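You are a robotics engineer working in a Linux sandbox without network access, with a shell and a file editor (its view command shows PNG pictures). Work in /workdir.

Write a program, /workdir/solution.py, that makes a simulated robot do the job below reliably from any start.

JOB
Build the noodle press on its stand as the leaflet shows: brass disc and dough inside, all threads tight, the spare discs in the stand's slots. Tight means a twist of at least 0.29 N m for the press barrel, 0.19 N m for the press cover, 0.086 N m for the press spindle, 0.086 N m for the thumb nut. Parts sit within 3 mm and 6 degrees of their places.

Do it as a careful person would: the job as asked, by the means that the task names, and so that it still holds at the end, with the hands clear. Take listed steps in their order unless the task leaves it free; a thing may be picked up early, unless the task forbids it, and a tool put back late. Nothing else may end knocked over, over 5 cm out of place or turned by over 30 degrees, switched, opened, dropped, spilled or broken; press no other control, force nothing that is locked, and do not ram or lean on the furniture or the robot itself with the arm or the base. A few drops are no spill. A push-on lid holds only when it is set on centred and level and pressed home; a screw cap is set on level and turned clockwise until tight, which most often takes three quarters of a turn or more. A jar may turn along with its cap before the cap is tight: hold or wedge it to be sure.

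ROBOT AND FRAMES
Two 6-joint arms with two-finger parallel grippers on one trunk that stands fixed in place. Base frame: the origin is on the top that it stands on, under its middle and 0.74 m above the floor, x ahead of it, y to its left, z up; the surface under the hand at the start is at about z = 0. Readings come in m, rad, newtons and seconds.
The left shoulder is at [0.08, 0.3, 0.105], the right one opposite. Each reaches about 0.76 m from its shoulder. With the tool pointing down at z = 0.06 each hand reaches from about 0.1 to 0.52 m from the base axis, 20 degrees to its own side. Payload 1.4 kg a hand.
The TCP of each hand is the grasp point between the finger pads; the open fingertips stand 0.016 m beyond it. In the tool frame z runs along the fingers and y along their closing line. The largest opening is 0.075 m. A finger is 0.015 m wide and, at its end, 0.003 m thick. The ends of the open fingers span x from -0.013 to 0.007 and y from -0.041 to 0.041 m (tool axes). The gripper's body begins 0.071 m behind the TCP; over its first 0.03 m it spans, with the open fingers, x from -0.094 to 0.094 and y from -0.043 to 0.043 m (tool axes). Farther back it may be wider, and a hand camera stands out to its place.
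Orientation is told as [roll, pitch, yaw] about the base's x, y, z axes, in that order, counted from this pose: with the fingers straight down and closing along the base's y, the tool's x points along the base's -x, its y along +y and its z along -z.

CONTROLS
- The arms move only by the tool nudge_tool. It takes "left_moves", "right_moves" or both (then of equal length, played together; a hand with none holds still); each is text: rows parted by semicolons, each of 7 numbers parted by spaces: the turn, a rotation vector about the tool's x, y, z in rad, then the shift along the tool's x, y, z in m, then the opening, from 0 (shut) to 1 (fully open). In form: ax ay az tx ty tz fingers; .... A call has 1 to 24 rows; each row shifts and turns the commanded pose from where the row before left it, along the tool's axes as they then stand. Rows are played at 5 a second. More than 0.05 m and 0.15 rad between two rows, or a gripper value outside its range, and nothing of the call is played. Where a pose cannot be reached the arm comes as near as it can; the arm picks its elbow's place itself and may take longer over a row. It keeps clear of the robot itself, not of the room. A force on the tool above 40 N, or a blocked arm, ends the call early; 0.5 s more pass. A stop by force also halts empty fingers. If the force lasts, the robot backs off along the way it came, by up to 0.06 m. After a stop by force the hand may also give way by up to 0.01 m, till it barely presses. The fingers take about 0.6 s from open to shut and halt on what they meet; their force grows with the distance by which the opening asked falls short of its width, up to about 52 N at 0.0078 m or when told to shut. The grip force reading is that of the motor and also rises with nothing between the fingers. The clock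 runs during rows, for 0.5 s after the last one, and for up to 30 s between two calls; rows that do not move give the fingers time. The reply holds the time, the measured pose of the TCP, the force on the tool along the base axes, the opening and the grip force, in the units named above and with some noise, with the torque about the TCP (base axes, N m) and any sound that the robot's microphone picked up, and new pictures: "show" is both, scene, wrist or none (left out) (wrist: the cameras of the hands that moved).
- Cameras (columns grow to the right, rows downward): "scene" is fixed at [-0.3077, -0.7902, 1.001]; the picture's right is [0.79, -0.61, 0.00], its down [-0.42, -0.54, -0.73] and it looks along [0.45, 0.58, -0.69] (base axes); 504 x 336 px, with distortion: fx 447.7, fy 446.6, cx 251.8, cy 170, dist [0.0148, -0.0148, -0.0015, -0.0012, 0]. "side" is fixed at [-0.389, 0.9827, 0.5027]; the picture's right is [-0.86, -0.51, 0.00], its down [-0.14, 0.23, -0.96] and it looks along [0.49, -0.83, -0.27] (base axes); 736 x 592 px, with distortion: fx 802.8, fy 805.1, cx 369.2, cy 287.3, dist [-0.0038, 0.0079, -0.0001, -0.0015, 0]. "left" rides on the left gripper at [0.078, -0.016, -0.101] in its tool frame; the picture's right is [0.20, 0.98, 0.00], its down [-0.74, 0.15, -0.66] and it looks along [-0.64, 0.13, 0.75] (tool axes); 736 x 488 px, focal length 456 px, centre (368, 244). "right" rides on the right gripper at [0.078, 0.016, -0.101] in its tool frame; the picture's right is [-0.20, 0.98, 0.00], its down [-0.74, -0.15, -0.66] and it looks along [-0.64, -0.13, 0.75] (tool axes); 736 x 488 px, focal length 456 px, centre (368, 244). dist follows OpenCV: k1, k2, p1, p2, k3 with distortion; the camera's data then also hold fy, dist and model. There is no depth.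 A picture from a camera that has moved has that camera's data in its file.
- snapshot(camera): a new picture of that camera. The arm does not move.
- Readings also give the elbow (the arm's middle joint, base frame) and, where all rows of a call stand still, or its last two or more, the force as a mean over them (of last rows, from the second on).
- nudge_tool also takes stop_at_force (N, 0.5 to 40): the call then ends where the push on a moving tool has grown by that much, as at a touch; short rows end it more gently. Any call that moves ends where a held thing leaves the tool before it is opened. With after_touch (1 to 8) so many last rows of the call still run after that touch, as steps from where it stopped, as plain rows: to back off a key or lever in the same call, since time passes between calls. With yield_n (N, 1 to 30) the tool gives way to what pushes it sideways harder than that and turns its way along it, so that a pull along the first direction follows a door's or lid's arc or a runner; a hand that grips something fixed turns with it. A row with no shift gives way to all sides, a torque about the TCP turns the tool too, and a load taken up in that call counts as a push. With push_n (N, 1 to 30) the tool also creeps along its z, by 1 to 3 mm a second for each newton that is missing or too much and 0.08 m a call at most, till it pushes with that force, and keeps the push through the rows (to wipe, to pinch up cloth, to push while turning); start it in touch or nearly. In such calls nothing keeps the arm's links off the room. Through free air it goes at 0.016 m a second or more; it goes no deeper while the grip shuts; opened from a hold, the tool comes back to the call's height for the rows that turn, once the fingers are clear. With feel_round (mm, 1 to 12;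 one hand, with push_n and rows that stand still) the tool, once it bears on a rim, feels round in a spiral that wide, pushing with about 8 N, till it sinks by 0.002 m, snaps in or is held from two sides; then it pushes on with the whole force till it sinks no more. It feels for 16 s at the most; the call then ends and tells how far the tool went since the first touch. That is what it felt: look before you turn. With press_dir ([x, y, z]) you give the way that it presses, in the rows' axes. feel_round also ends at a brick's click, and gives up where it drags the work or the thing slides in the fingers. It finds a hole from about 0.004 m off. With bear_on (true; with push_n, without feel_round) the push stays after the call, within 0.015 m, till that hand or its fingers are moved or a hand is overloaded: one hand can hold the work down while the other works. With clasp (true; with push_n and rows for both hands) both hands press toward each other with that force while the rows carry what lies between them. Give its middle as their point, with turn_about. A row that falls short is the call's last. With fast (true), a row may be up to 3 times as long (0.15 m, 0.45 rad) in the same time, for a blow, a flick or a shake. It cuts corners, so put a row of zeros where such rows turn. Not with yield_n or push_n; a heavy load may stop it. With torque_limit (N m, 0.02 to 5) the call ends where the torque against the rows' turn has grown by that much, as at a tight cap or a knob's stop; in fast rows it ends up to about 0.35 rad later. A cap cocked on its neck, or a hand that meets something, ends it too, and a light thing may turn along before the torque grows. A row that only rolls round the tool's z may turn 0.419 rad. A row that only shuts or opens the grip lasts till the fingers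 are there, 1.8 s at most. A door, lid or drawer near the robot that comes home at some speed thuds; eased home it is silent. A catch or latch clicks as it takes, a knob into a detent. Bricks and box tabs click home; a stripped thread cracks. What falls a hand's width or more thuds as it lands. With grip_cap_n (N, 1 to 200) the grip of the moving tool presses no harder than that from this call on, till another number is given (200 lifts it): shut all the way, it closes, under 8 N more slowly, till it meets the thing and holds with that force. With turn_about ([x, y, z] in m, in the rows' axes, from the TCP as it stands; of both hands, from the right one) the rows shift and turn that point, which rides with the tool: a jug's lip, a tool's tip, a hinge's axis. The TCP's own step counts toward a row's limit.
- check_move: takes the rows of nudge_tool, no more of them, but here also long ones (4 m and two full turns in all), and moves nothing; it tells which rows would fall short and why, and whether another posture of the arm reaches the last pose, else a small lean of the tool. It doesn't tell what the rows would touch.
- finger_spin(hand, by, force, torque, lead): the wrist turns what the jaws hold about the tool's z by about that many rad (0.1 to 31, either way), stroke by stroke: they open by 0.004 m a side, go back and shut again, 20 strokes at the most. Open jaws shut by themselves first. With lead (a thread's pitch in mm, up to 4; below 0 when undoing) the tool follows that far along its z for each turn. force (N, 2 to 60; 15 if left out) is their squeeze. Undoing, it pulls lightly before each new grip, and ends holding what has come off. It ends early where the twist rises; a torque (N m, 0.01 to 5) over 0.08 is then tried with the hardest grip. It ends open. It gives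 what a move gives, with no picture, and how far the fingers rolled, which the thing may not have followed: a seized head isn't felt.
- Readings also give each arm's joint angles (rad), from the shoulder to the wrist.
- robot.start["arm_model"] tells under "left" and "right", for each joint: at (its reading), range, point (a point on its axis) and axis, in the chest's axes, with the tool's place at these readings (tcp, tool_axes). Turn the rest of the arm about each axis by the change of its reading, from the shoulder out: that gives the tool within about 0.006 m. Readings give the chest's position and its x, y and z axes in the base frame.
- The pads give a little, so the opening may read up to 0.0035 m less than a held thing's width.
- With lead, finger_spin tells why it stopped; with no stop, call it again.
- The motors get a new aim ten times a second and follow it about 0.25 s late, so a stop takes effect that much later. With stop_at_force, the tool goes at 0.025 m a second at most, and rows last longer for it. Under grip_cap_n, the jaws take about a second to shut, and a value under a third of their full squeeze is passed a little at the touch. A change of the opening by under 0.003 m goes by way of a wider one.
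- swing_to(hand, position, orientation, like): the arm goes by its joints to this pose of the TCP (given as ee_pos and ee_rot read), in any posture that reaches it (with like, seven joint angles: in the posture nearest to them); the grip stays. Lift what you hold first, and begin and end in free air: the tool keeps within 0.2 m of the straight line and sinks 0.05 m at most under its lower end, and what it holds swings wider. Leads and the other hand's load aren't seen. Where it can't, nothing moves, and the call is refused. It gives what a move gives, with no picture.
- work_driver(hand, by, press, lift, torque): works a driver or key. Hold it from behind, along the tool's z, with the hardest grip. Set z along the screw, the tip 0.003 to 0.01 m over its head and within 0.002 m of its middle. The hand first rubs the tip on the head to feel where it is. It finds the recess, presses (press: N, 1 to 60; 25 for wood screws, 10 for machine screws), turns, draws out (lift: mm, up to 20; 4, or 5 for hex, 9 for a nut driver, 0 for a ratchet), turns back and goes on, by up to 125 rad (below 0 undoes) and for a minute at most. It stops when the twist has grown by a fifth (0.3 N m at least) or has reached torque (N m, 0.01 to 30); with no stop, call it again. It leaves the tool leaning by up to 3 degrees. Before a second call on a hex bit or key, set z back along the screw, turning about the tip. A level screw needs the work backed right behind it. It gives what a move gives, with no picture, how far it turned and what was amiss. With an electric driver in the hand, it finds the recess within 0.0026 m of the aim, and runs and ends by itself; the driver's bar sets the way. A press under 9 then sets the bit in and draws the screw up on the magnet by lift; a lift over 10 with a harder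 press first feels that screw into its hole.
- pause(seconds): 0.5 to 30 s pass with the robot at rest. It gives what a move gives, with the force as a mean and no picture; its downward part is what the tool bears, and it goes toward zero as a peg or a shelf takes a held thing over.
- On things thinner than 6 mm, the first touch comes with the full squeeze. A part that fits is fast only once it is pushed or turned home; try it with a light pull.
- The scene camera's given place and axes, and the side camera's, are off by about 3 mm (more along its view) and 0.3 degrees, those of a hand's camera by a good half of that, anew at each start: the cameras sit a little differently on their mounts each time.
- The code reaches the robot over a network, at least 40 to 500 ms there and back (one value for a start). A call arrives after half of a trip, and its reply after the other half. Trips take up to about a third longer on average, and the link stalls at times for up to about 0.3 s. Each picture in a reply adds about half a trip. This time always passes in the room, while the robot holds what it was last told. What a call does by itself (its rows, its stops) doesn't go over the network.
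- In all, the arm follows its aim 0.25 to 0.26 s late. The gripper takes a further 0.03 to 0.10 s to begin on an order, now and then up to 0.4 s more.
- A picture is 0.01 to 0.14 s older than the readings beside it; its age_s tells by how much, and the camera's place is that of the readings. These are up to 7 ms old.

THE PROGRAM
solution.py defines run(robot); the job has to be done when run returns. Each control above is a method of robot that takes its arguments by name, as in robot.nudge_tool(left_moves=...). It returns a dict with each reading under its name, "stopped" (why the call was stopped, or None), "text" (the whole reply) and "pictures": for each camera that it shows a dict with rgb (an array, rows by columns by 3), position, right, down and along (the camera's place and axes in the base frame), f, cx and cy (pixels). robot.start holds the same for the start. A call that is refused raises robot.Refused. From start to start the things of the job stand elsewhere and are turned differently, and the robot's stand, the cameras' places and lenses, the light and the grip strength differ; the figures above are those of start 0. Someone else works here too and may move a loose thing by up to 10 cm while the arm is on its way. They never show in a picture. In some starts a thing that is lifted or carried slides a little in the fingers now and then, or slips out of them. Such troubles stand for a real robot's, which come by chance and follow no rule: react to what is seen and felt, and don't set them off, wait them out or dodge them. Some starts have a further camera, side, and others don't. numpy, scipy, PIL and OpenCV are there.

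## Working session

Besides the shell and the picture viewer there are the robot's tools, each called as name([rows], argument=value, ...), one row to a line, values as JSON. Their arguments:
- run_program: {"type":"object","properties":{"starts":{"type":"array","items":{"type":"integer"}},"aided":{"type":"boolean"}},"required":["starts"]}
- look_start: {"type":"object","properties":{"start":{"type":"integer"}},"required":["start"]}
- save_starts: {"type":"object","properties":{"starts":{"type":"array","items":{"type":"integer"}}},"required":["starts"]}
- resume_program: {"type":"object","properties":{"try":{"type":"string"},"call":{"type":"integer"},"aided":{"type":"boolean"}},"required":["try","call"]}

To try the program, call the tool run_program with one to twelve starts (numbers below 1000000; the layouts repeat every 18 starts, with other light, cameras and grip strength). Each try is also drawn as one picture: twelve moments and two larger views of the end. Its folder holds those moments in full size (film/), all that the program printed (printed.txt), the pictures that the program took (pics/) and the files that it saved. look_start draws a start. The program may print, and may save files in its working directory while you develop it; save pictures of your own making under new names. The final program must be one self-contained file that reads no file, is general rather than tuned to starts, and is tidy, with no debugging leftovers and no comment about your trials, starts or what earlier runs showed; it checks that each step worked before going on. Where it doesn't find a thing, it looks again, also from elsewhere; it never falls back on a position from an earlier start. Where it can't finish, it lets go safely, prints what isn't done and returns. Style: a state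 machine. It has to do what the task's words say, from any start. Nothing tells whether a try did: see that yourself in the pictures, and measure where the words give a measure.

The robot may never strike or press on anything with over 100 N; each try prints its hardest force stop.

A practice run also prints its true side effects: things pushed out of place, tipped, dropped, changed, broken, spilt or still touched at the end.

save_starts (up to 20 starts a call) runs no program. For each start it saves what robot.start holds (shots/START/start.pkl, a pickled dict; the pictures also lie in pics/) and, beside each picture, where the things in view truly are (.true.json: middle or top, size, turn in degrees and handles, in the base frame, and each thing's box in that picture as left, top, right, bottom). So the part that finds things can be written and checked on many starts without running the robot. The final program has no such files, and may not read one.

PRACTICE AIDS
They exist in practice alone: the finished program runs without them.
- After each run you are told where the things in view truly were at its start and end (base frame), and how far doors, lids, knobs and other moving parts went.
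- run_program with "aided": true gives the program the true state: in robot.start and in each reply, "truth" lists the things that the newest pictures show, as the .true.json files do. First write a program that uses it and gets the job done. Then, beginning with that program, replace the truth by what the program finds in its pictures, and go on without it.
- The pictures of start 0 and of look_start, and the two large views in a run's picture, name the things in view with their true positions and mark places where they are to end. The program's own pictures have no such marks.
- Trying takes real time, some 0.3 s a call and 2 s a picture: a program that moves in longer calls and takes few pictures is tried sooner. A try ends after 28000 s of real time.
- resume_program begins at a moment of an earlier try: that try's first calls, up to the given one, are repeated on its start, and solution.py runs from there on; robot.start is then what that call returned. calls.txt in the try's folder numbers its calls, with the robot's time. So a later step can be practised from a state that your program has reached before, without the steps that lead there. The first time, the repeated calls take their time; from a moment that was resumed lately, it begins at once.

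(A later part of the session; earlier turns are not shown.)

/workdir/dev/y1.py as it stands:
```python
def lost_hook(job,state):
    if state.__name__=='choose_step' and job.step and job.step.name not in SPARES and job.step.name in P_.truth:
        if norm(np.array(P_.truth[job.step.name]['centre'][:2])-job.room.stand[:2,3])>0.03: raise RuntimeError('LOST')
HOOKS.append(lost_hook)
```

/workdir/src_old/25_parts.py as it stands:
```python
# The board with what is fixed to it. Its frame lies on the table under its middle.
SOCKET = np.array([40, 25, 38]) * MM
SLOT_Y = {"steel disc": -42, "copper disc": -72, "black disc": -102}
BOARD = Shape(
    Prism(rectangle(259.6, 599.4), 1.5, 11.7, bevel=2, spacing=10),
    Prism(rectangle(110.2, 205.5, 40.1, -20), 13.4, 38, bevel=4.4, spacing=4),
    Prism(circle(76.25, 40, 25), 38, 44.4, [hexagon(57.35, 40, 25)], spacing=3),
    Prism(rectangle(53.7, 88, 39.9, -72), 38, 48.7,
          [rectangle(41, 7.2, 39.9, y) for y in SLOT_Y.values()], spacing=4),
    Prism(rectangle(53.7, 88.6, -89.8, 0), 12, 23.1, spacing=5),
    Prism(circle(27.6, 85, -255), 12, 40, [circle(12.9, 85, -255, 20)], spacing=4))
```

```bash
cd /workdir && ls && wc -l src/* dev/harness.py dev/y1.py && cat mk.sh
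```

```text
__pycache__
dev
dm.py
mk.sh
mont.py
pics
runs
shots
solution.py
src
src_old
src_old2
start0
tools_truth.py
v
   85 src/10_geom.py
  162 src/20_shapes.py
  117 src/25_parts.py
  204 src/30_vision.py
   36 src/35_fingers.py
  122 src/40_kin.py
   77 src/45_room.py
  191 src/50_arm.py
  135 src/55_hand.py
   95 src/60_find.py
  135 src/65_eyes.py
  176 src/68_plan.py
  291 src/70_job.py
    3 src/90_run.py
   83 dev/harness.py
    4 dev/y1.py
 1916 total
#!/bin/bash
# mk.sh experiment.py [state.pkl]
cd /workdir
cat src/[1-8]*.py dev/harness.py > solution.py
if [ -n "$2" ]; then python3 -c "
import base64,zlib,sys
print('STATE=%r'%base64.b64encode(open('$2','rb').read()).decode())" >> solution.py; fi
for f in $1; do cat dev/$f.py >> solution.py; done
python3 -m py_compile solution.py
```

```bash
cd /workdir && cat src/70_job.py
```

```text
# ---------------------------------------------------------------------------------------------
# The state machine. Each state is a method that returns the next one.
# ---------------------------------------------------------------------------------------------

TRIES_PER_STEP = 6


class Job:
    def __init__(self, robot):
        self.robot = robot
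        self.arms = [Worker(robot, hand) for hand in SIDE]
        self.arms[0].other, self.arms[1].other = self.arms[::-1]
        self.room = self.eyes = self.step = self.planner = None
        self.arm = self.grip = self.target = self.steered = self.stroke = None
        self.setbacks = self.picks = 0

    def run(self, state):
        while state:
            mark(self, state)
            try:
                state = state()
            except (Setback, self.robot.Refused) as setback:
                print("Setback in %s: %s" % (state.__name__, setback))
                dbg("SETBACK", setback)
                self.setbacks += 1
                state = self.recover if self.setbacks < TRIES_PER_STEP else self.finish

    def wake(self):
        """Raises the hands, and finds their cameras' mounts and the board."""
        start = self.robot.start["pictures"]
        for arm in self.arms:
            arm.opening = FULL_OPENING
            arm.lift(0.015)
            arm.move(arm.polar(0.25, 15 * self.setbacks, 0.2, 25), step_mm=20)
            arm.regain_command()
            arm.find_mount([start[arm.hand], arm.picture()])
        fixed = [name for name in start if name not in SIDE]
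        board, rate = find_board([View(self.robot.snapshot(camera=name)["pictures"][name])
                                  for name in fixed])
        dbg("board", board[:2, 3], rate)
        if rate < 0.1:
            raise Setback("the board isn't in sight")
        self.room = self.arms[0].room = self.arms[1].room = Room(board)
        self.eyes = Eyes(self.room, self.arms)
        return self.choose_step

    def choose_step(self):
        self.step = next((step for step in STEPS if step.name not in self.room.mounted), None)
        self.setbacks = self.picks = 0
        return self.find if self.step else self.finish

    def find(self):
        if self.step.name in self.room.lost:
            self.eyes.seek_lost()
        if self.step.name in self.room.lost:
            raise Setback("the %s isn't in sight" % self.step.name)
        return self.pick

    def pick(self):
        room, name, kind = self.room, self.step.name, self.step.kind
        self.picks += 1
        if self.picks > 2 * TRIES_PER_STEP:
            return self.finish
        self.planner = Planner(room, self.arms, self.step)
        self.arm, self.grip, tool = self.planner.grasp()
        arm = self.arm
        arm.opening, arm.grip_cap = self.grip.opening, kind.squeeze
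        arm.travel(stand_off(room.places[name] @ tool))
        self.eyes.refit(name, self.eyes.look(arm), 2.5, 1.5)
        goal = room.places[name] @ tool
        arm.move(shifted(goal, 12 * MM * Z), goal)
        self.eyes.refit(name, self.eyes.look(arm), 1.5, 1)
        goal = room.places[name] @ tool
        dbg("at grip", twist_between(goal, arm.tool) / U)
        if norm((goal - arm.tool)[:3, 3]) > 1.5 * MM:
            goal = shifted(goal, 0.7 * (arm.aimed - arm.tool)[:3, 3])
            arm.move(shifted(goal, 8 * MM * Z), goal, step_mm=5)
            dbg("at grip", twist_between(room.places[name] @ tool, arm.tool) / U)
        arm.set_fingers(kind.pinch, rows=4)
        dbg("width", arm.width / MM, arm.reply[arm.hand + "_grasp_force"])
        if abs(arm.width - (kind.pinch or self.grip.width)) > 4.5 * MM:
            room.lose(name, room.middle(name))
            raise Setback("the fingers missed the %s" % name)
        helds = inv(arm.tool) @ room.places.pop(name) @ kind.symmetries
        arm.load, arm.held = name, helds[np.trace(helds @ self.grip.tool, 0, 1, 2).argmax()]
        arm.lift(0.045 if name == SPINDLE else 0.03)
        if self.eyes.see_load(arm, self.eyes.look(arm)) < 0.25 and name in SPARES:
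            self.let_go(arm)
            raise Setback("the %s isn't between the fingers" % name)
        return self.carry

    def carry(self):
        self.target, relay = self.planner.delivery(self.arm, self.grip)
        if relay is None:
            self.arm.travel(shifted(self.target, (self.step.mouth + 0.02) * Z) @ inv(self.arm.held))
            return self.aim
        self.target = relay
        self.arm.travel(stand_off(relay @ inv(self.arm.held)))
        return self.set_down

    def set_down(self):
        """Puts the part on the ground, to be taken anew."""
        arm = self.arm
        self.eyes.see_load(arm, self.eyes.look(arm))
        goal = self.target @ inv(arm.held)
        arm.move(shifted(goal, 12 * MM * Z))
        arm.move(shifted(goal, -2 * MM * Z), step_mm=3)
        arm.move(arm.tool)
        self.let_go(arm, self.target, self.grip.opening)
        arm.move(shifted(goal, 12 * MM * Z), stand_off(goal))
        self.eyes.refit(self.step.name, self.eyes.look(arm), 2.5, 2)
        return self.pick

    def aim(self):
        """Brings the part to just over its place, as seen from both hands."""
        arm, step = self.arm, self.step
        wanted = shifted(self.target, (step.mouth + 4 * MM) * Z)
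        deepest = shifted(self.target, step.let_go * Z) @ inv(arm.held)
        self.watch(arm, [deepest, *turn_about(wanted[:3, 3], np.outer([-0.8, -1.6], Z)) @ deepest]
                   if step.thread else [deepest])
        self.eyes.see_load(arm, self.eyes.look(arm))
        self.steered = inv(arm.aimed) @ arm.tool @ arm.held
        for _ in range(4):
            goal = wanted @ inv(self.steered)
            arm.move(shifted(goal, 10 * MM * Z), goal, step_mm=4)
            seen = self.eyes.sight(arm, step)
            self.steered = inv(arm.aimed) @ seen
            if norm((seen - wanted)[:2, 3]) < 0.8 * MM:
                break
        return self.insert

    def insert(self):
        arm, step = self.arm, self.step

        def lower(height, shift=0):
            arm.move(shifted(self.target, height * Z + shift) @ inv(self.steered), step_mm=2.5)
            if step.let_go < step.mouth:
                arm.send(arm.shaken())
            dbg("lowered", height / MM, (arm.tool @ arm.held - self.target)[:3, 3] / MM, "lag", arm.lag * 1e3)
            tell(step.name)
            return (arm.tool @ arm.held - self.target)[2, 3]

        first = max(step.let_go - 3 * MM, step.mouth - 9 * MM)
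        lower(first)
        if first > step.let_go - 2 * MM:
            lower(step.let_go - 3 * MM)
        if step.thread:
            return self.start_thread
        arm.move(arm.tool)
        self.let_go(arm, shifted(self.target, step.seat * Z))
        arm.lift(0.035)
        return self.check

    def start_thread(self):
        """Gives the part its first turn before the fingers let it go."""
        arm, step, centre = self.arm, self.step, self.target[:3, 3]
        turns = np.arange(1, 10) * 10 * DEG
        clear = arm.dislike(turn_about(centre, np.outer(-turns, Z)) @ arm.tool) < 6
        angle = 10 * DEG * np.cumprod(clear).sum()
        arm.send(arm.against_friction(arm.arc(arm.aimed, centre, angle)), torque_limit=0.2)
        dbg("first turn", angle / DEG, (arm.tool @ arm.held - self.target)[:3, 3] / MM, arm.torque)
        arm.move(arm.tool)
        self.let_go(arm, shifted(step.base(self.room), step.let_go * Z))
        arm.lift(0.035)
        tell(step.name)
        return self.screw

    def gauge(self, views):
        """Measures how high a threaded part stands on its parent."""
        step, base = self.step, self.step.base(self.room)
        height = (self.room.places[step.name] - base)[2, 3]
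        fit = self.eyes.locate(step, views, shifted(base, np.outer(height + np.array([0, -3, 3]) * MM, Z)))
        height = (fit.place - base)[2, 3]
        self.room.put(step.name, shifted(base, height * Z))
        return height

    def screw(self):
        """Runs the thread in, stroke by stroke, until it resists."""
        step, room = self.step, self.room
        self.gauge([self.eyes.look(arm) for arm in self.arms])
        self.stroke = arm, tool, angle = self.planner.stroke()
        if arm is not self.arm:
            self.arm.park()
        self.arm, opening = arm, self.grip.opening - 4 * MM
        centre = room.places[step.name][:3, 3].copy()
        arm.opening, arm.grip_cap = opening, step.thread.squeeze
        arm.travel(arm.calibration.tool(arm.raised(arm.solve(pose(centre) @ tool), 0.035, 0.05)))
        self.watch(arm, turn_about(centre, np.outer(np.linspace(0, -angle, 6), Z)) @ pose(centre) @ tool)
        arm.move(pose(centre) @ tool)
        for count in range(60):
            arm.set_fingers(0, rows=1)
            snug = arm.send(arm.against_friction(arm.arc(pose(centre) @ tool, centre, angle, 1.5 * MM)),
                            torque_limit=min(0.1, step.thread.torque / 3))
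            turned = -twist_between(pose(centre) @ tool, arm.aimed)[5]
            dbg("stroke", count, snug, turned / DEG, "T", arm.torque, "w", arm.width / MM)
            tell(step.name, "press stand")
            centre[2] -= step.thread.lead * turned / (2 * np.pi)
            room.put(step.name, pose(centre, room.places[step.name][:3, :3]))
            arm.set_fingers(opening, rows=1)
            back = arm.arc(turn_about(centre, -turned * Z) @ pose(centre) @ tool, centre, -turned, step=0.28)
            arm.send(arm.against_friction(back), fast=True)
            if snug or count % 3 == 2:
                self.gauge([self.eyes.look(arm), self.eyes.look(arm.other)])
                centre = room.places[step.name][:3, 3].copy()
                arm.move(pose(centre) @ tool)
            if snug:
                return self.tighten
        raise Setback("the %s doesn't come to its seat" % step.name)

    def tighten(self):
        """Twists the part by small steps with a firm grip, bearing down to hold the stand."""
        arm, step = self.arm, self.step
        centre, opening = self.room.places[step.name][:3, 3], arm.opening
        arm.follow(arm.arc(arm.aimed, centre, 0.35 * self.stroke[2]))
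        friction, start = arm.torque, arm.aimed
        dbg("friction", friction)
        arm.set_fingers(0, cap=45, rows=1)
        for degrees in range(2, 41, 2):
            arm.aim = arm.solve(turn_about(centre, -degrees * DEG * Z) @ start)
            arm.send([arm.aim + arm.effort(-16 * step.thread.torque * Z, centre)])
            dbg("twist", degrees, arm.torque, arm.reply[arm.hand + "_wrist_force"])
            tell(step.name, "press stand")
            if arm.torque - max(friction, 0) > step.thread.torque:
                break
        tight = arm.torque - max(friction, 0) > 0.75 * step.thread.torque
        arm.move(arm.tool)
        arm.set_fingers(opening, rows=1)
        arm.lift(0.035)
        return self.check if tight else self.screw

    def check(self):
        """Looks whether the part sits in its place."""
        room, step, arm = self.room, self.step, self.arm
        base = self.target if step.name == HANDLE else step.base(room)
        if step.name in (DOUGH, PISTON):
            arm.view_from(base[:3, 3] + step.mouth * Z, (0.16, 0.18, 0.2), (10, 15, 20, 25, 30),
                          (-20, 0, 20), slant=24)
        guesses = shifted(base, np.outer(np.linspace(step.seat, max(step.mouth, step.let_go), 5), Z))
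        if step.name == SPINDLE:
            guesses = room.places[SPINDLE] @ about(Z, np.arange(0, 90, 10) * DEG)
        fit = self.eyes.locate(step, [self.eyes.look(arm), self.eyes.look(arm.other)], guesses)
        tell(step.name, "press stand")
        if step.name == SPINDLE:
            room.put(SPINDLE, pose(base[:3, 3] + (fit.place - base)[2, 3] * Z) @ about(Z, heading(fit.place[:3, 0])))
        else:
            room.put(step.name, shifted(base, step.seat * Z))
        room.mounted.append(step.name)
        return self.choose_step

    def recover(self):
        """Gets the hands clear after a setback and takes up the step again."""
        if not self.room:
            return self.wake
        for arm in self.arms:
            if arm.load and arm.width < (self.step.kind.pinch or self.grip.width) - 5 * MM:
                self.let_go(arm)
            if not arm.load and arm.opening < arm.width - MM:
                arm.set_fingers(min(arm.width + 12 * MM, FULL_OPENING))
            if arm is self.arm:
                arm.lift(0.04)
        if self.arm and self.arm.load:
            return self.carry
        return self.find

    def finish(self):
        done = self.room.mounted if self.room else []
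        for arm in self.arms:
            with suppress(Setback, self.robot.Refused):
                arm.park()
        missing = [step.name for step in STEPS if step.name not in done]
        print("Not done: " + ", ".join(missing) if missing else "The press is built.")

    def watch(self, arm, tools):
        """Has the other hand look at the step's place, clear of this arm at these poses."""
        arm.other.opening = FULL_OPENING
        point = self.step.base(self.room)[:3, 3] + (self.step.mouth + 0.01) * Z
        postures = [arm.aim, *arm.calibration.angles(np.array(tools))]
        if not arm.other.view_from(point, (0.25, 0.28, 0.32, 0.37), (15, 25, 35, 45),
                                   (-30, -15, 0, 15, 30), beside=postures):
            arm.other.park()

    def let_go(self, arm, place=None, opening=None):
        """Opens the fingers. The part is then at this place, or else has to be sought."""
        name, arm.load = arm.load, None
        if place is None:
            self.room.lose(name, arm.tool[:3, 3] * [1, 1, 0])
        else:
            self.room.put(name, place)
        arm.set_fingers(opening or min(arm.width + 10 * MM, FULL_OPENING), rows=3)
```

```bash
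cd /workdir && cat src/68_plan.py src/25_parts.py
```

```text
# ---------------------------------------------------------------------------------------------
# The leaflet's steps, and the choice of grips for them
# ---------------------------------------------------------------------------------------------

class Thread(NamedTuple):
    """A thread's lead, the squeeze in N that runs it in and the twist in N m that it is given."""
    lead: float
    squeeze: float
    torque: float


class Step:
    """A part goes onto its parent, or onto the stand.

    Heights in mm over the parent's foot: where the part ends, where it starts to go in, and where
    the fingers let it go.
    """

    def __init__(self, name, parent, seat, mouth, let_go=None, thread=None):
        self.name, self.parent, self.thread, self.kind = name, parent, thread, KINDS[name]
        self.seat, self.mouth = seat * MM, mouth * MM
        self.let_go = self.seat if let_go is None else let_go * MM

    def base(self, room):
        """The part's pose at height zero."""
        if self.name in SPARES:
            return room.stand @ pose(SLOT_Y[self.name] * MM * Y) @ ON_EDGE
        return room.places[self.parent] if self.parent else room.stand

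    def targets(self, room, height):
        base = shifted(self.base(room), height * Z)
        return base @ about(Z, np.array([0, np.pi / 2] if self.name == HANDLE else [0]))


STEPS = [
    Step(RING, None, 0, 6.4),
    Step(BRASS, RING, 3.5, 17.5, let_go=19.5),
    Step(BARREL, RING, 5.3, 16, let_go=10.3, thread=Thread(2 * MM, 14, 0.5)),
    Step(DOUGH, BARREL, 0, 85, let_go=52),
    Step(PISTON, BARREL, 56, 85, let_go=66),
    Step(COVER, BARREL, 73, 85, let_go=79, thread=Thread(2 * MM, 12, 0.4)),
    Step(SPINDLE, COVER, 7, 25.7, let_go=20, thread=Thread(3 * MM, 18, 0.18)),
    Step(HANDLE, SPINDLE, 83, 103),
    Step(NUT, SPINDLE, 93, 103, let_go=98, thread=Thread(1 * MM, 18, 0.18)),
    *[Step(name, None, 23, 34) for name in SPARES]]

RELAY_COST = 2.5  # what it is worth to save setting a part down and taking it anew


def stand_off(tools):
    return shifted(tools @ pose(-0.035 * Z), 0.015 * Z)


class Planner:
    """Finds the cheapest way to bring a step's part to its place: by one grip or, with the part
    set down in between, by several. Costs are arrays by arm, grip and the part's symmetry."""

    def __init__(self, room, arms, step):
        self.room, self.arms, self.step, self.kind = room, arms, step, step.kind
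        self.grip_costs = np.array([grip.cost for grip in self.kind.grips])
        self.onward = self.table(self.giving).min(-1)
        self.relays, self.relay_costs = [], []

    def table(self, cost):
        return np.array([[cost(arm, tools, grip)
                          for tools, grip in zip(self.kind.tools, self.kind.grips)]
                         for arm in self.arms])

    def dislike(self, arm, tools, opening):
        return arm.dislike(tools, opening, [self.step.name], [arm.other.solve(arm.other.parked)])

    def giving(self, arm, tools, grip):
        step, opening = self.step, grip.width + 6 * MM
        low, high = (self.dislike(arm, step.targets(self.room, height)[:, None] @ tools, opening)
                     for height in (step.let_go + 2 * MM, step.mouth + 0.02))
        return (low + 0.5 * high).reshape(-1)

    def taking(self, place, arm, tools, grip):
        return (self.dislike(arm, place @ tools, grip.opening)
                + 0.5 * self.dislike(arm, stand_off(place @ tools), grip.opening))

    def free_spots(self, count):
        """Clear and level places to set a part down, in easy reach and spread out."""
        spots = np.array([tile + shift for tile in GROUND for shift in grid(0.02, 0.04)])
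        heights = self.room.ground(spots[:, None] + grid(0.045, 0.045))
        spots = spots + heights[:, 4:5] * Z
        clearance = np.min([shape.distance(apply(inv(place), spots + 0.045 * Z))
                            for shape, place in self.room.obstacles([self.step.name])[1:-1]
                            + [(FIXTURES, self.room.board)]], 0)
        reach = np.min([norm((spots - shoulder(hand))[:, :2], axis=1) for hand in SIDE], 0)
        worth = (np.minimum(clearance, 0.09) - 0.5 * np.abs(reach - 0.28) - 10 * np.ptp(heights, 1)
                 - np.maximum(np.abs(spots[:, 1]) - 0.35, 0))
        chosen = []
        for _ in range(count):
            chosen.append(spots[worth.argmax()] * [1, 1, 0])
            worth -= np.maximum(0.12 - norm((spots - chosen[-1])[:, :2], axis=1), 0)
        return np.array(chosen)

    def plan_relays(self, overturned):
        if self.relays:
            return
        attitudes = tipped([0], 1) + (tipped([90], 8) if overturned else [])
        if len(self.kind.symmetries) < 24:
            attitudes += list(about(Z, np.array([20, 40, 90, 135]) * DEG))
        self.relays = [place for attitude in attitudes
                       for place in self.room.resting(self.kind, attitude, self.free_spots(4))]
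        taking = np.array([self.table(partial(self.taking, place)).min(-1) for place in self.relays])
        for _ in range(2):
            self.relay_costs = RELAY_COST + (taking + self.grip_costs + self.onward).min((1, 2))
            self.onward = np.minimum(self.onward, (taking + self.relay_costs[:, None, None]).min(0))

    def overturned(self, place):
        return (place @ self.kind.symmetries)[:, 2, 2].max() < -0.3

    def grasp(self):
        """The arm, the grip and the tool's pose in the part's frame to take the part with."""
        place = self.room.places[self.step.name]
        taking = self.table(partial(self.taking, place)) + self.grip_costs[:, None]
        for _ in range(40):
            direct = (taking + self.onward[..., None]).min()
            if not direct < taking.min() + self.onward.min() + RELAY_COST:
                self.plan_relays(self.overturned(place))
            total = taking + self.onward[..., None]
            if total.min() == np.inf:
                break
            best = np.unravel_index(total.argmin(), total.shape)
            arm, grip, tool = self.arms[best[0]], self.kind.grips[best[1]], self.kind.tools[best[1:]]
            inward = shifted(place @ tool, 6 * MM * unit((shoulder(arm.hand) - place[:3, 3]) * [1, 1, 0]))
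            corners = arm.calibration.angles(np.array([stand_off(inward), inward]))
            dbg("grasp", arm.hand, "grip", best[1], "pitch", tilt(place @ tool @ about(X, np.pi)) / DEG, "total", total.min(), "take", taking[best], "min", taking.min(), self.onward.min(), "relays", len(self.relays))
            arm.other.park()
            if not arm.guarded(arm.paced([arm.aim, arm.solve(arm.parked), *corners])):
                return arm, grip, tool
            taking[best] = np.inf
        raise Setback("no hand can take the %s" % self.step.name)

    def delivery(self, arm, grip):
        """Where the held part is to go: its pose at height zero of its place, or else at a relay."""
        tools = self.kind.symmetries @ inv(arm.held)
        bases = (self.step.targets(self.room, 0)[:, None] @ self.kind.symmetries).reshape(-1, 4, 4)
        costs = self.giving(arm, tools, grip)
        if not costs.min() < self.onward.min() + RELAY_COST:
            self.plan_relays(self.overturned(arm.tool @ arm.held))
        relayed = np.array([self.taking(place, arm, tools, grip) + cost
                            for place, cost in zip(self.relays, self.relay_costs)])
        dbg("delivery", costs.min(), "relayed", relayed.min(initial=np.inf))
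        if relayed.min(initial=np.inf) < costs.min():
            relay, turn = np.unravel_index(relayed.argmin(), relayed.shape)
            return None, self.relays[relay] @ self.kind.symmetries[turn]
        if costs.min() == np.inf:
            raise Setback("no place to bring the %s to" % self.step.name)
        if self.step.thread:
            turned = [self.giving(arm, about(Z, -angle * DEG) @ tools, grip) for angle in (30, 60, 90)]
            costs = costs + np.minimum(turned, 4).sum(0)
        return bases[costs.argmin()], None

    def stroke(self):
        """The arm, the tool's pose in the part's frame and the angle of a stroke that turns it."""
        place, choices = pose(self.room.places[self.step.name][:3, 3]), []
        for arm in self.arms:
            for grip in self.kind.grips:
                tools = about(Z, np.arange(0, -360, -10) * DEG) @ grip.tool
                worst = costs = np.maximum(*(
                    self.dislike(arm, shifted(place, up * Z) @ tools, grip.opening - 4 * MM)
                    for up in (-5 * MM, 10 * MM)))
                for tens in range(1, 17):
                    worst = np.maximum(worst, np.roll(costs, -tens))
                    choices.append((grip.cost + worst.min() + 20 / tens, arm, tools[worst.argmin()],
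                                    tens * 10 * DEG))
        cost, *choice = min(choices, key=lambda choice: choice[0])
        dbg("stroke", cost, choice[0].hand, "pitch", np.arccos(-choice[1][2, 2]) / DEG, choice[2] / DEG)
        if cost == np.inf:
            raise Setback("no hand can turn the %s" % self.step.name)
        return choice


# ---------------------------------------------------------------------------------------------
# The things of the job
# ---------------------------------------------------------------------------------------------

RING, BRASS, BARREL, DOUGH = "six-sided ring", "brass disc", "press barrel", "dough roll"
PISTON, COVER, SPINDLE = "piston", "press cover", "press spindle"
HANDLE, NUT = "cross handle", "thumb nut"
STEEL, COPPER, BLACK = SPARES = "steel disc", "copper disc", "black disc"

# The board with its rack and the spindle's holder. Its frame lies on the table under its middle.
# The stand is loose on it; its frame lies on the floor of its socket.
BOARD = Shape(
    Prism(rectangle(259.6, 599.4), 1.5, 11.7, bevel=2, spacing=6),
    Prism(rectangle(53.7, 88.6, -89.8, 0), 12, 23.1, spacing=4),
    Prism(circle(27.6, 85, -255), 12, 40, [circle(12.9, 85, -255, 20)], spacing=4))
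SLOT_Y = {STEEL: -67, COPPER: -97, BLACK: -127}
STAND = Shape(
    Prism(rectangle(110.2, 205.5, 0, -45), -24.6, 0, bevel=4.4, spacing=4),
    Prism(circle(76.25), 0, 6.4, [hexagon(57.35)], spacing=3),
    Prism(rectangle(53.7, 88, 0, -97), 0, 10.7,
          [rectangle(41, 7.2, 0, y) for y in SLOT_Y.values()], spacing=4))
STAND_ON_BOARD = pose([0.04, 0.025, 0.038])
ON_EDGE = about(X, np.pi / 2) @ pose(-MM * Z)
LAID_OUT = {BRASS: pose([0.01, 0.165, 0.02]), SPINDLE: pose([0.085, -0.255, 0.012]),
            HANDLE: pose([-0.045, -0.255, 0.02]),
            **{name: pose([-0.089, y, 0.035]) @ ON_EDGE
               for name, y in ((STEEL, -0.03), (BLACK, 0), (COPPER, 0.03))}}

# What the hands keep away from: the table, the room that the leaflet and the platter take up
# beside the board, and the camera's pole between the arms.
TABLE = Shape(Prism(rectangle(3000, 3000), -100, 0, spacing=3000))
LEAFLET = Shape(Prism(rectangle(100, 540, 50, 45), -20, 280, spacing=600))
LEAFLET_ON_BOARD = pose(0.155 * X) @ about(Y, 27 * DEG)
PLATTER = Shape(Prism(rectangle(254, 170, 110, 510), 0, 13, spacing=300),
                Prism(rectangle(215, 130, 110, 510), 13, 42, spacing=300))
POLE = Shape(Prism(circle(110), 0, 45, spacing=500), Prism(circle(70), 45, 250, spacing=500))

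PAD = np.array([0, 0, 10]) * MM  # the point between the finger pads that takes a part's axis
FULL_OPENING = 0.075


class Grip(NamedTuple):
    """The tool's pose in a part's frame, the part's width there and how much it is disliked."""
    tool: np.ndarray
    width: float
    cost: float

    @property
    def opening(self):
        return min(self.width + 16 * MM, FULL_OPENING)


def side_grips(width, low, high, pitches):
    """Grips across a part's axis, the fingertips down to low or, from the other end, to high."""
    grips = []
    for pitch in np.array(pitches) * DEG:
        beyond = 6 * abs(np.cos(pitch)) + 7 * abs(np.sin(pitch))
        height = low + beyond if np.cos(pitch) >= 0 else high - beyond
        tool = pose(height * MM * Z) @ about(Y, np.pi - pitch) @ pose(-PAD)
        grips.append(Grip(tool, width * MM, 0.6 * abs(np.sin(pitch - 0.1))))
    return grips


class Kind:
    """A part's shape, the grips on it, its squeeze in N and the turns that leave it the same.

    A soft part is only pinched to a given width, at which it has another shape.
    """

    def __init__(self, shape, grips, squeeze, turns=24, reversible=False, pinch=0.0, pinched=None):
        self.shape, self.grips, self.squeeze = shape, grips, squeeze
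        self.pinch, self.pinched = pinch, pinched or shape
        self.middle = max(prism.high for prism in shape.prisms) / 2 * Z
        self.symmetries = about(Z, np.arange(turns) * 2 * np.pi / turns)
        if reversible:
            over = turn_about(self.middle, np.pi * X)
            self.symmetries = np.concatenate([self.symmetries, self.symmetries @ over])
        self.tools = np.array([self.symmetries @ grip.tool for grip in grips])
        rows, chosen = shape.rows, [0]
        points = rows[:, :3] - rows[:, 12:13] * rows[:, 9:12] * np.abs(rows[:, 8:9])
        for _ in range(29):
            chosen.append(norm(points[:, None] - points[chosen], axis=2).min(1).argmax())
        self.corners = points[chosen]


SLANTS = [-60, -45, -30, -20, -10, 0, 8, 15, 22, 30, 37, 45, 52, 60]
OVERTURNED = [120, 135, 150, 165, 180, 195, 210, 225, 240]
DISC = Shape(Prism(circle(46.2), 0, 2))
FACE_GRIP = Grip(pose([0, 0.011, 0.001]) @ about(X, np.pi / 2) @ pose(-PAD), 2 * MM, 0.0)
SQUARE = Prism(rectangle(8.4, 8.4), 83, 93, spacing=1)
KINDS = {
    RING: Kind(Shape(Prism(hexagon(55.8), 0, 16, [circle(48)]),
                     Prism(circle(51), 0, 3.5, [circle(37.9)])),
               side_grips(56, 7.5, 14, SLANTS[1:-2] + OVERTURNED), 30, turns=6),
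    BRASS: Kind(DISC, side_grips(46, -1.5, 0, [0, 5, 10, 15]), 15, reversible=True),
    BARREL: Kind(Shape(Prism(circle(46.5), 0, 85, [circle(42)])),
                 side_grips(47, 58, 0, SLANTS + [68, -68]), 45, reversible=True),
    DOUGH: Kind(Shape(Prism(circle(38), 0, 56, bevel=6)),
                side_grips(38, 36, 0, SLANTS + [68]), 4, reversible=True, pinch=33 * MM,
                pinched=Shape(Prism(circle(1) * [39.2, 33.5], 0, 56, bevel=6))),
    PISTON: Kind(Shape(Prism(circle(39.1), 1.5, 11.5), Prism(circle(12.4), 11.5, 24)),
                 side_grips(12, 13.5, 0, SLANTS) + side_grips(39, 2, 11, OVERTURNED), 20),
    COVER: Kind(Shape(Prism(circle(56), 0, 16, bevel=0.6),
                      Prism(circle(21.1), 16, 25.7, [circle(12)], bevel=0.5, spacing=1)),
                side_grips(56, 3, 14, SLANTS + OVERTURNED), 40),
    SPINDLE: Kind(Shape(Prism(circle(9.7), 0, 71), Prism(circle(24.3), 71, 83, spacing=1), SQUARE,
                        Prism(circle(6.1, corners=16), 93, 103, bevel=1, spacing=1)),
                  side_grips(24, 68, 0, SLANTS), 40),
    HANDLE: Kind(Shape(Prism(rectangle(109.8, 20.1), 0, 10.1, [rectangle(10.2, 10.2)], bevel=3.8)),
                 side_grips(20, -1, 0, SLANTS), 30, turns=2, reversible=True),
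    NUT: Kind(Shape(Prism(circle(26), 0, 12, [circle(7.5, corners=24)], bevel=0.5, spacing=1),
                    Prism(circle(25), 1.2, 19.3, bevel=9, rims=(False, True))),
              side_grips(26, 2, 14, SLANTS + OVERTURNED), 30),
    **{name: Kind(DISC, [FACE_GRIP], 15, reversible=True) for name in SPARES}}
LOOSE = (BARREL, RING, COVER, DOUGH, PISTON, NUT)
```

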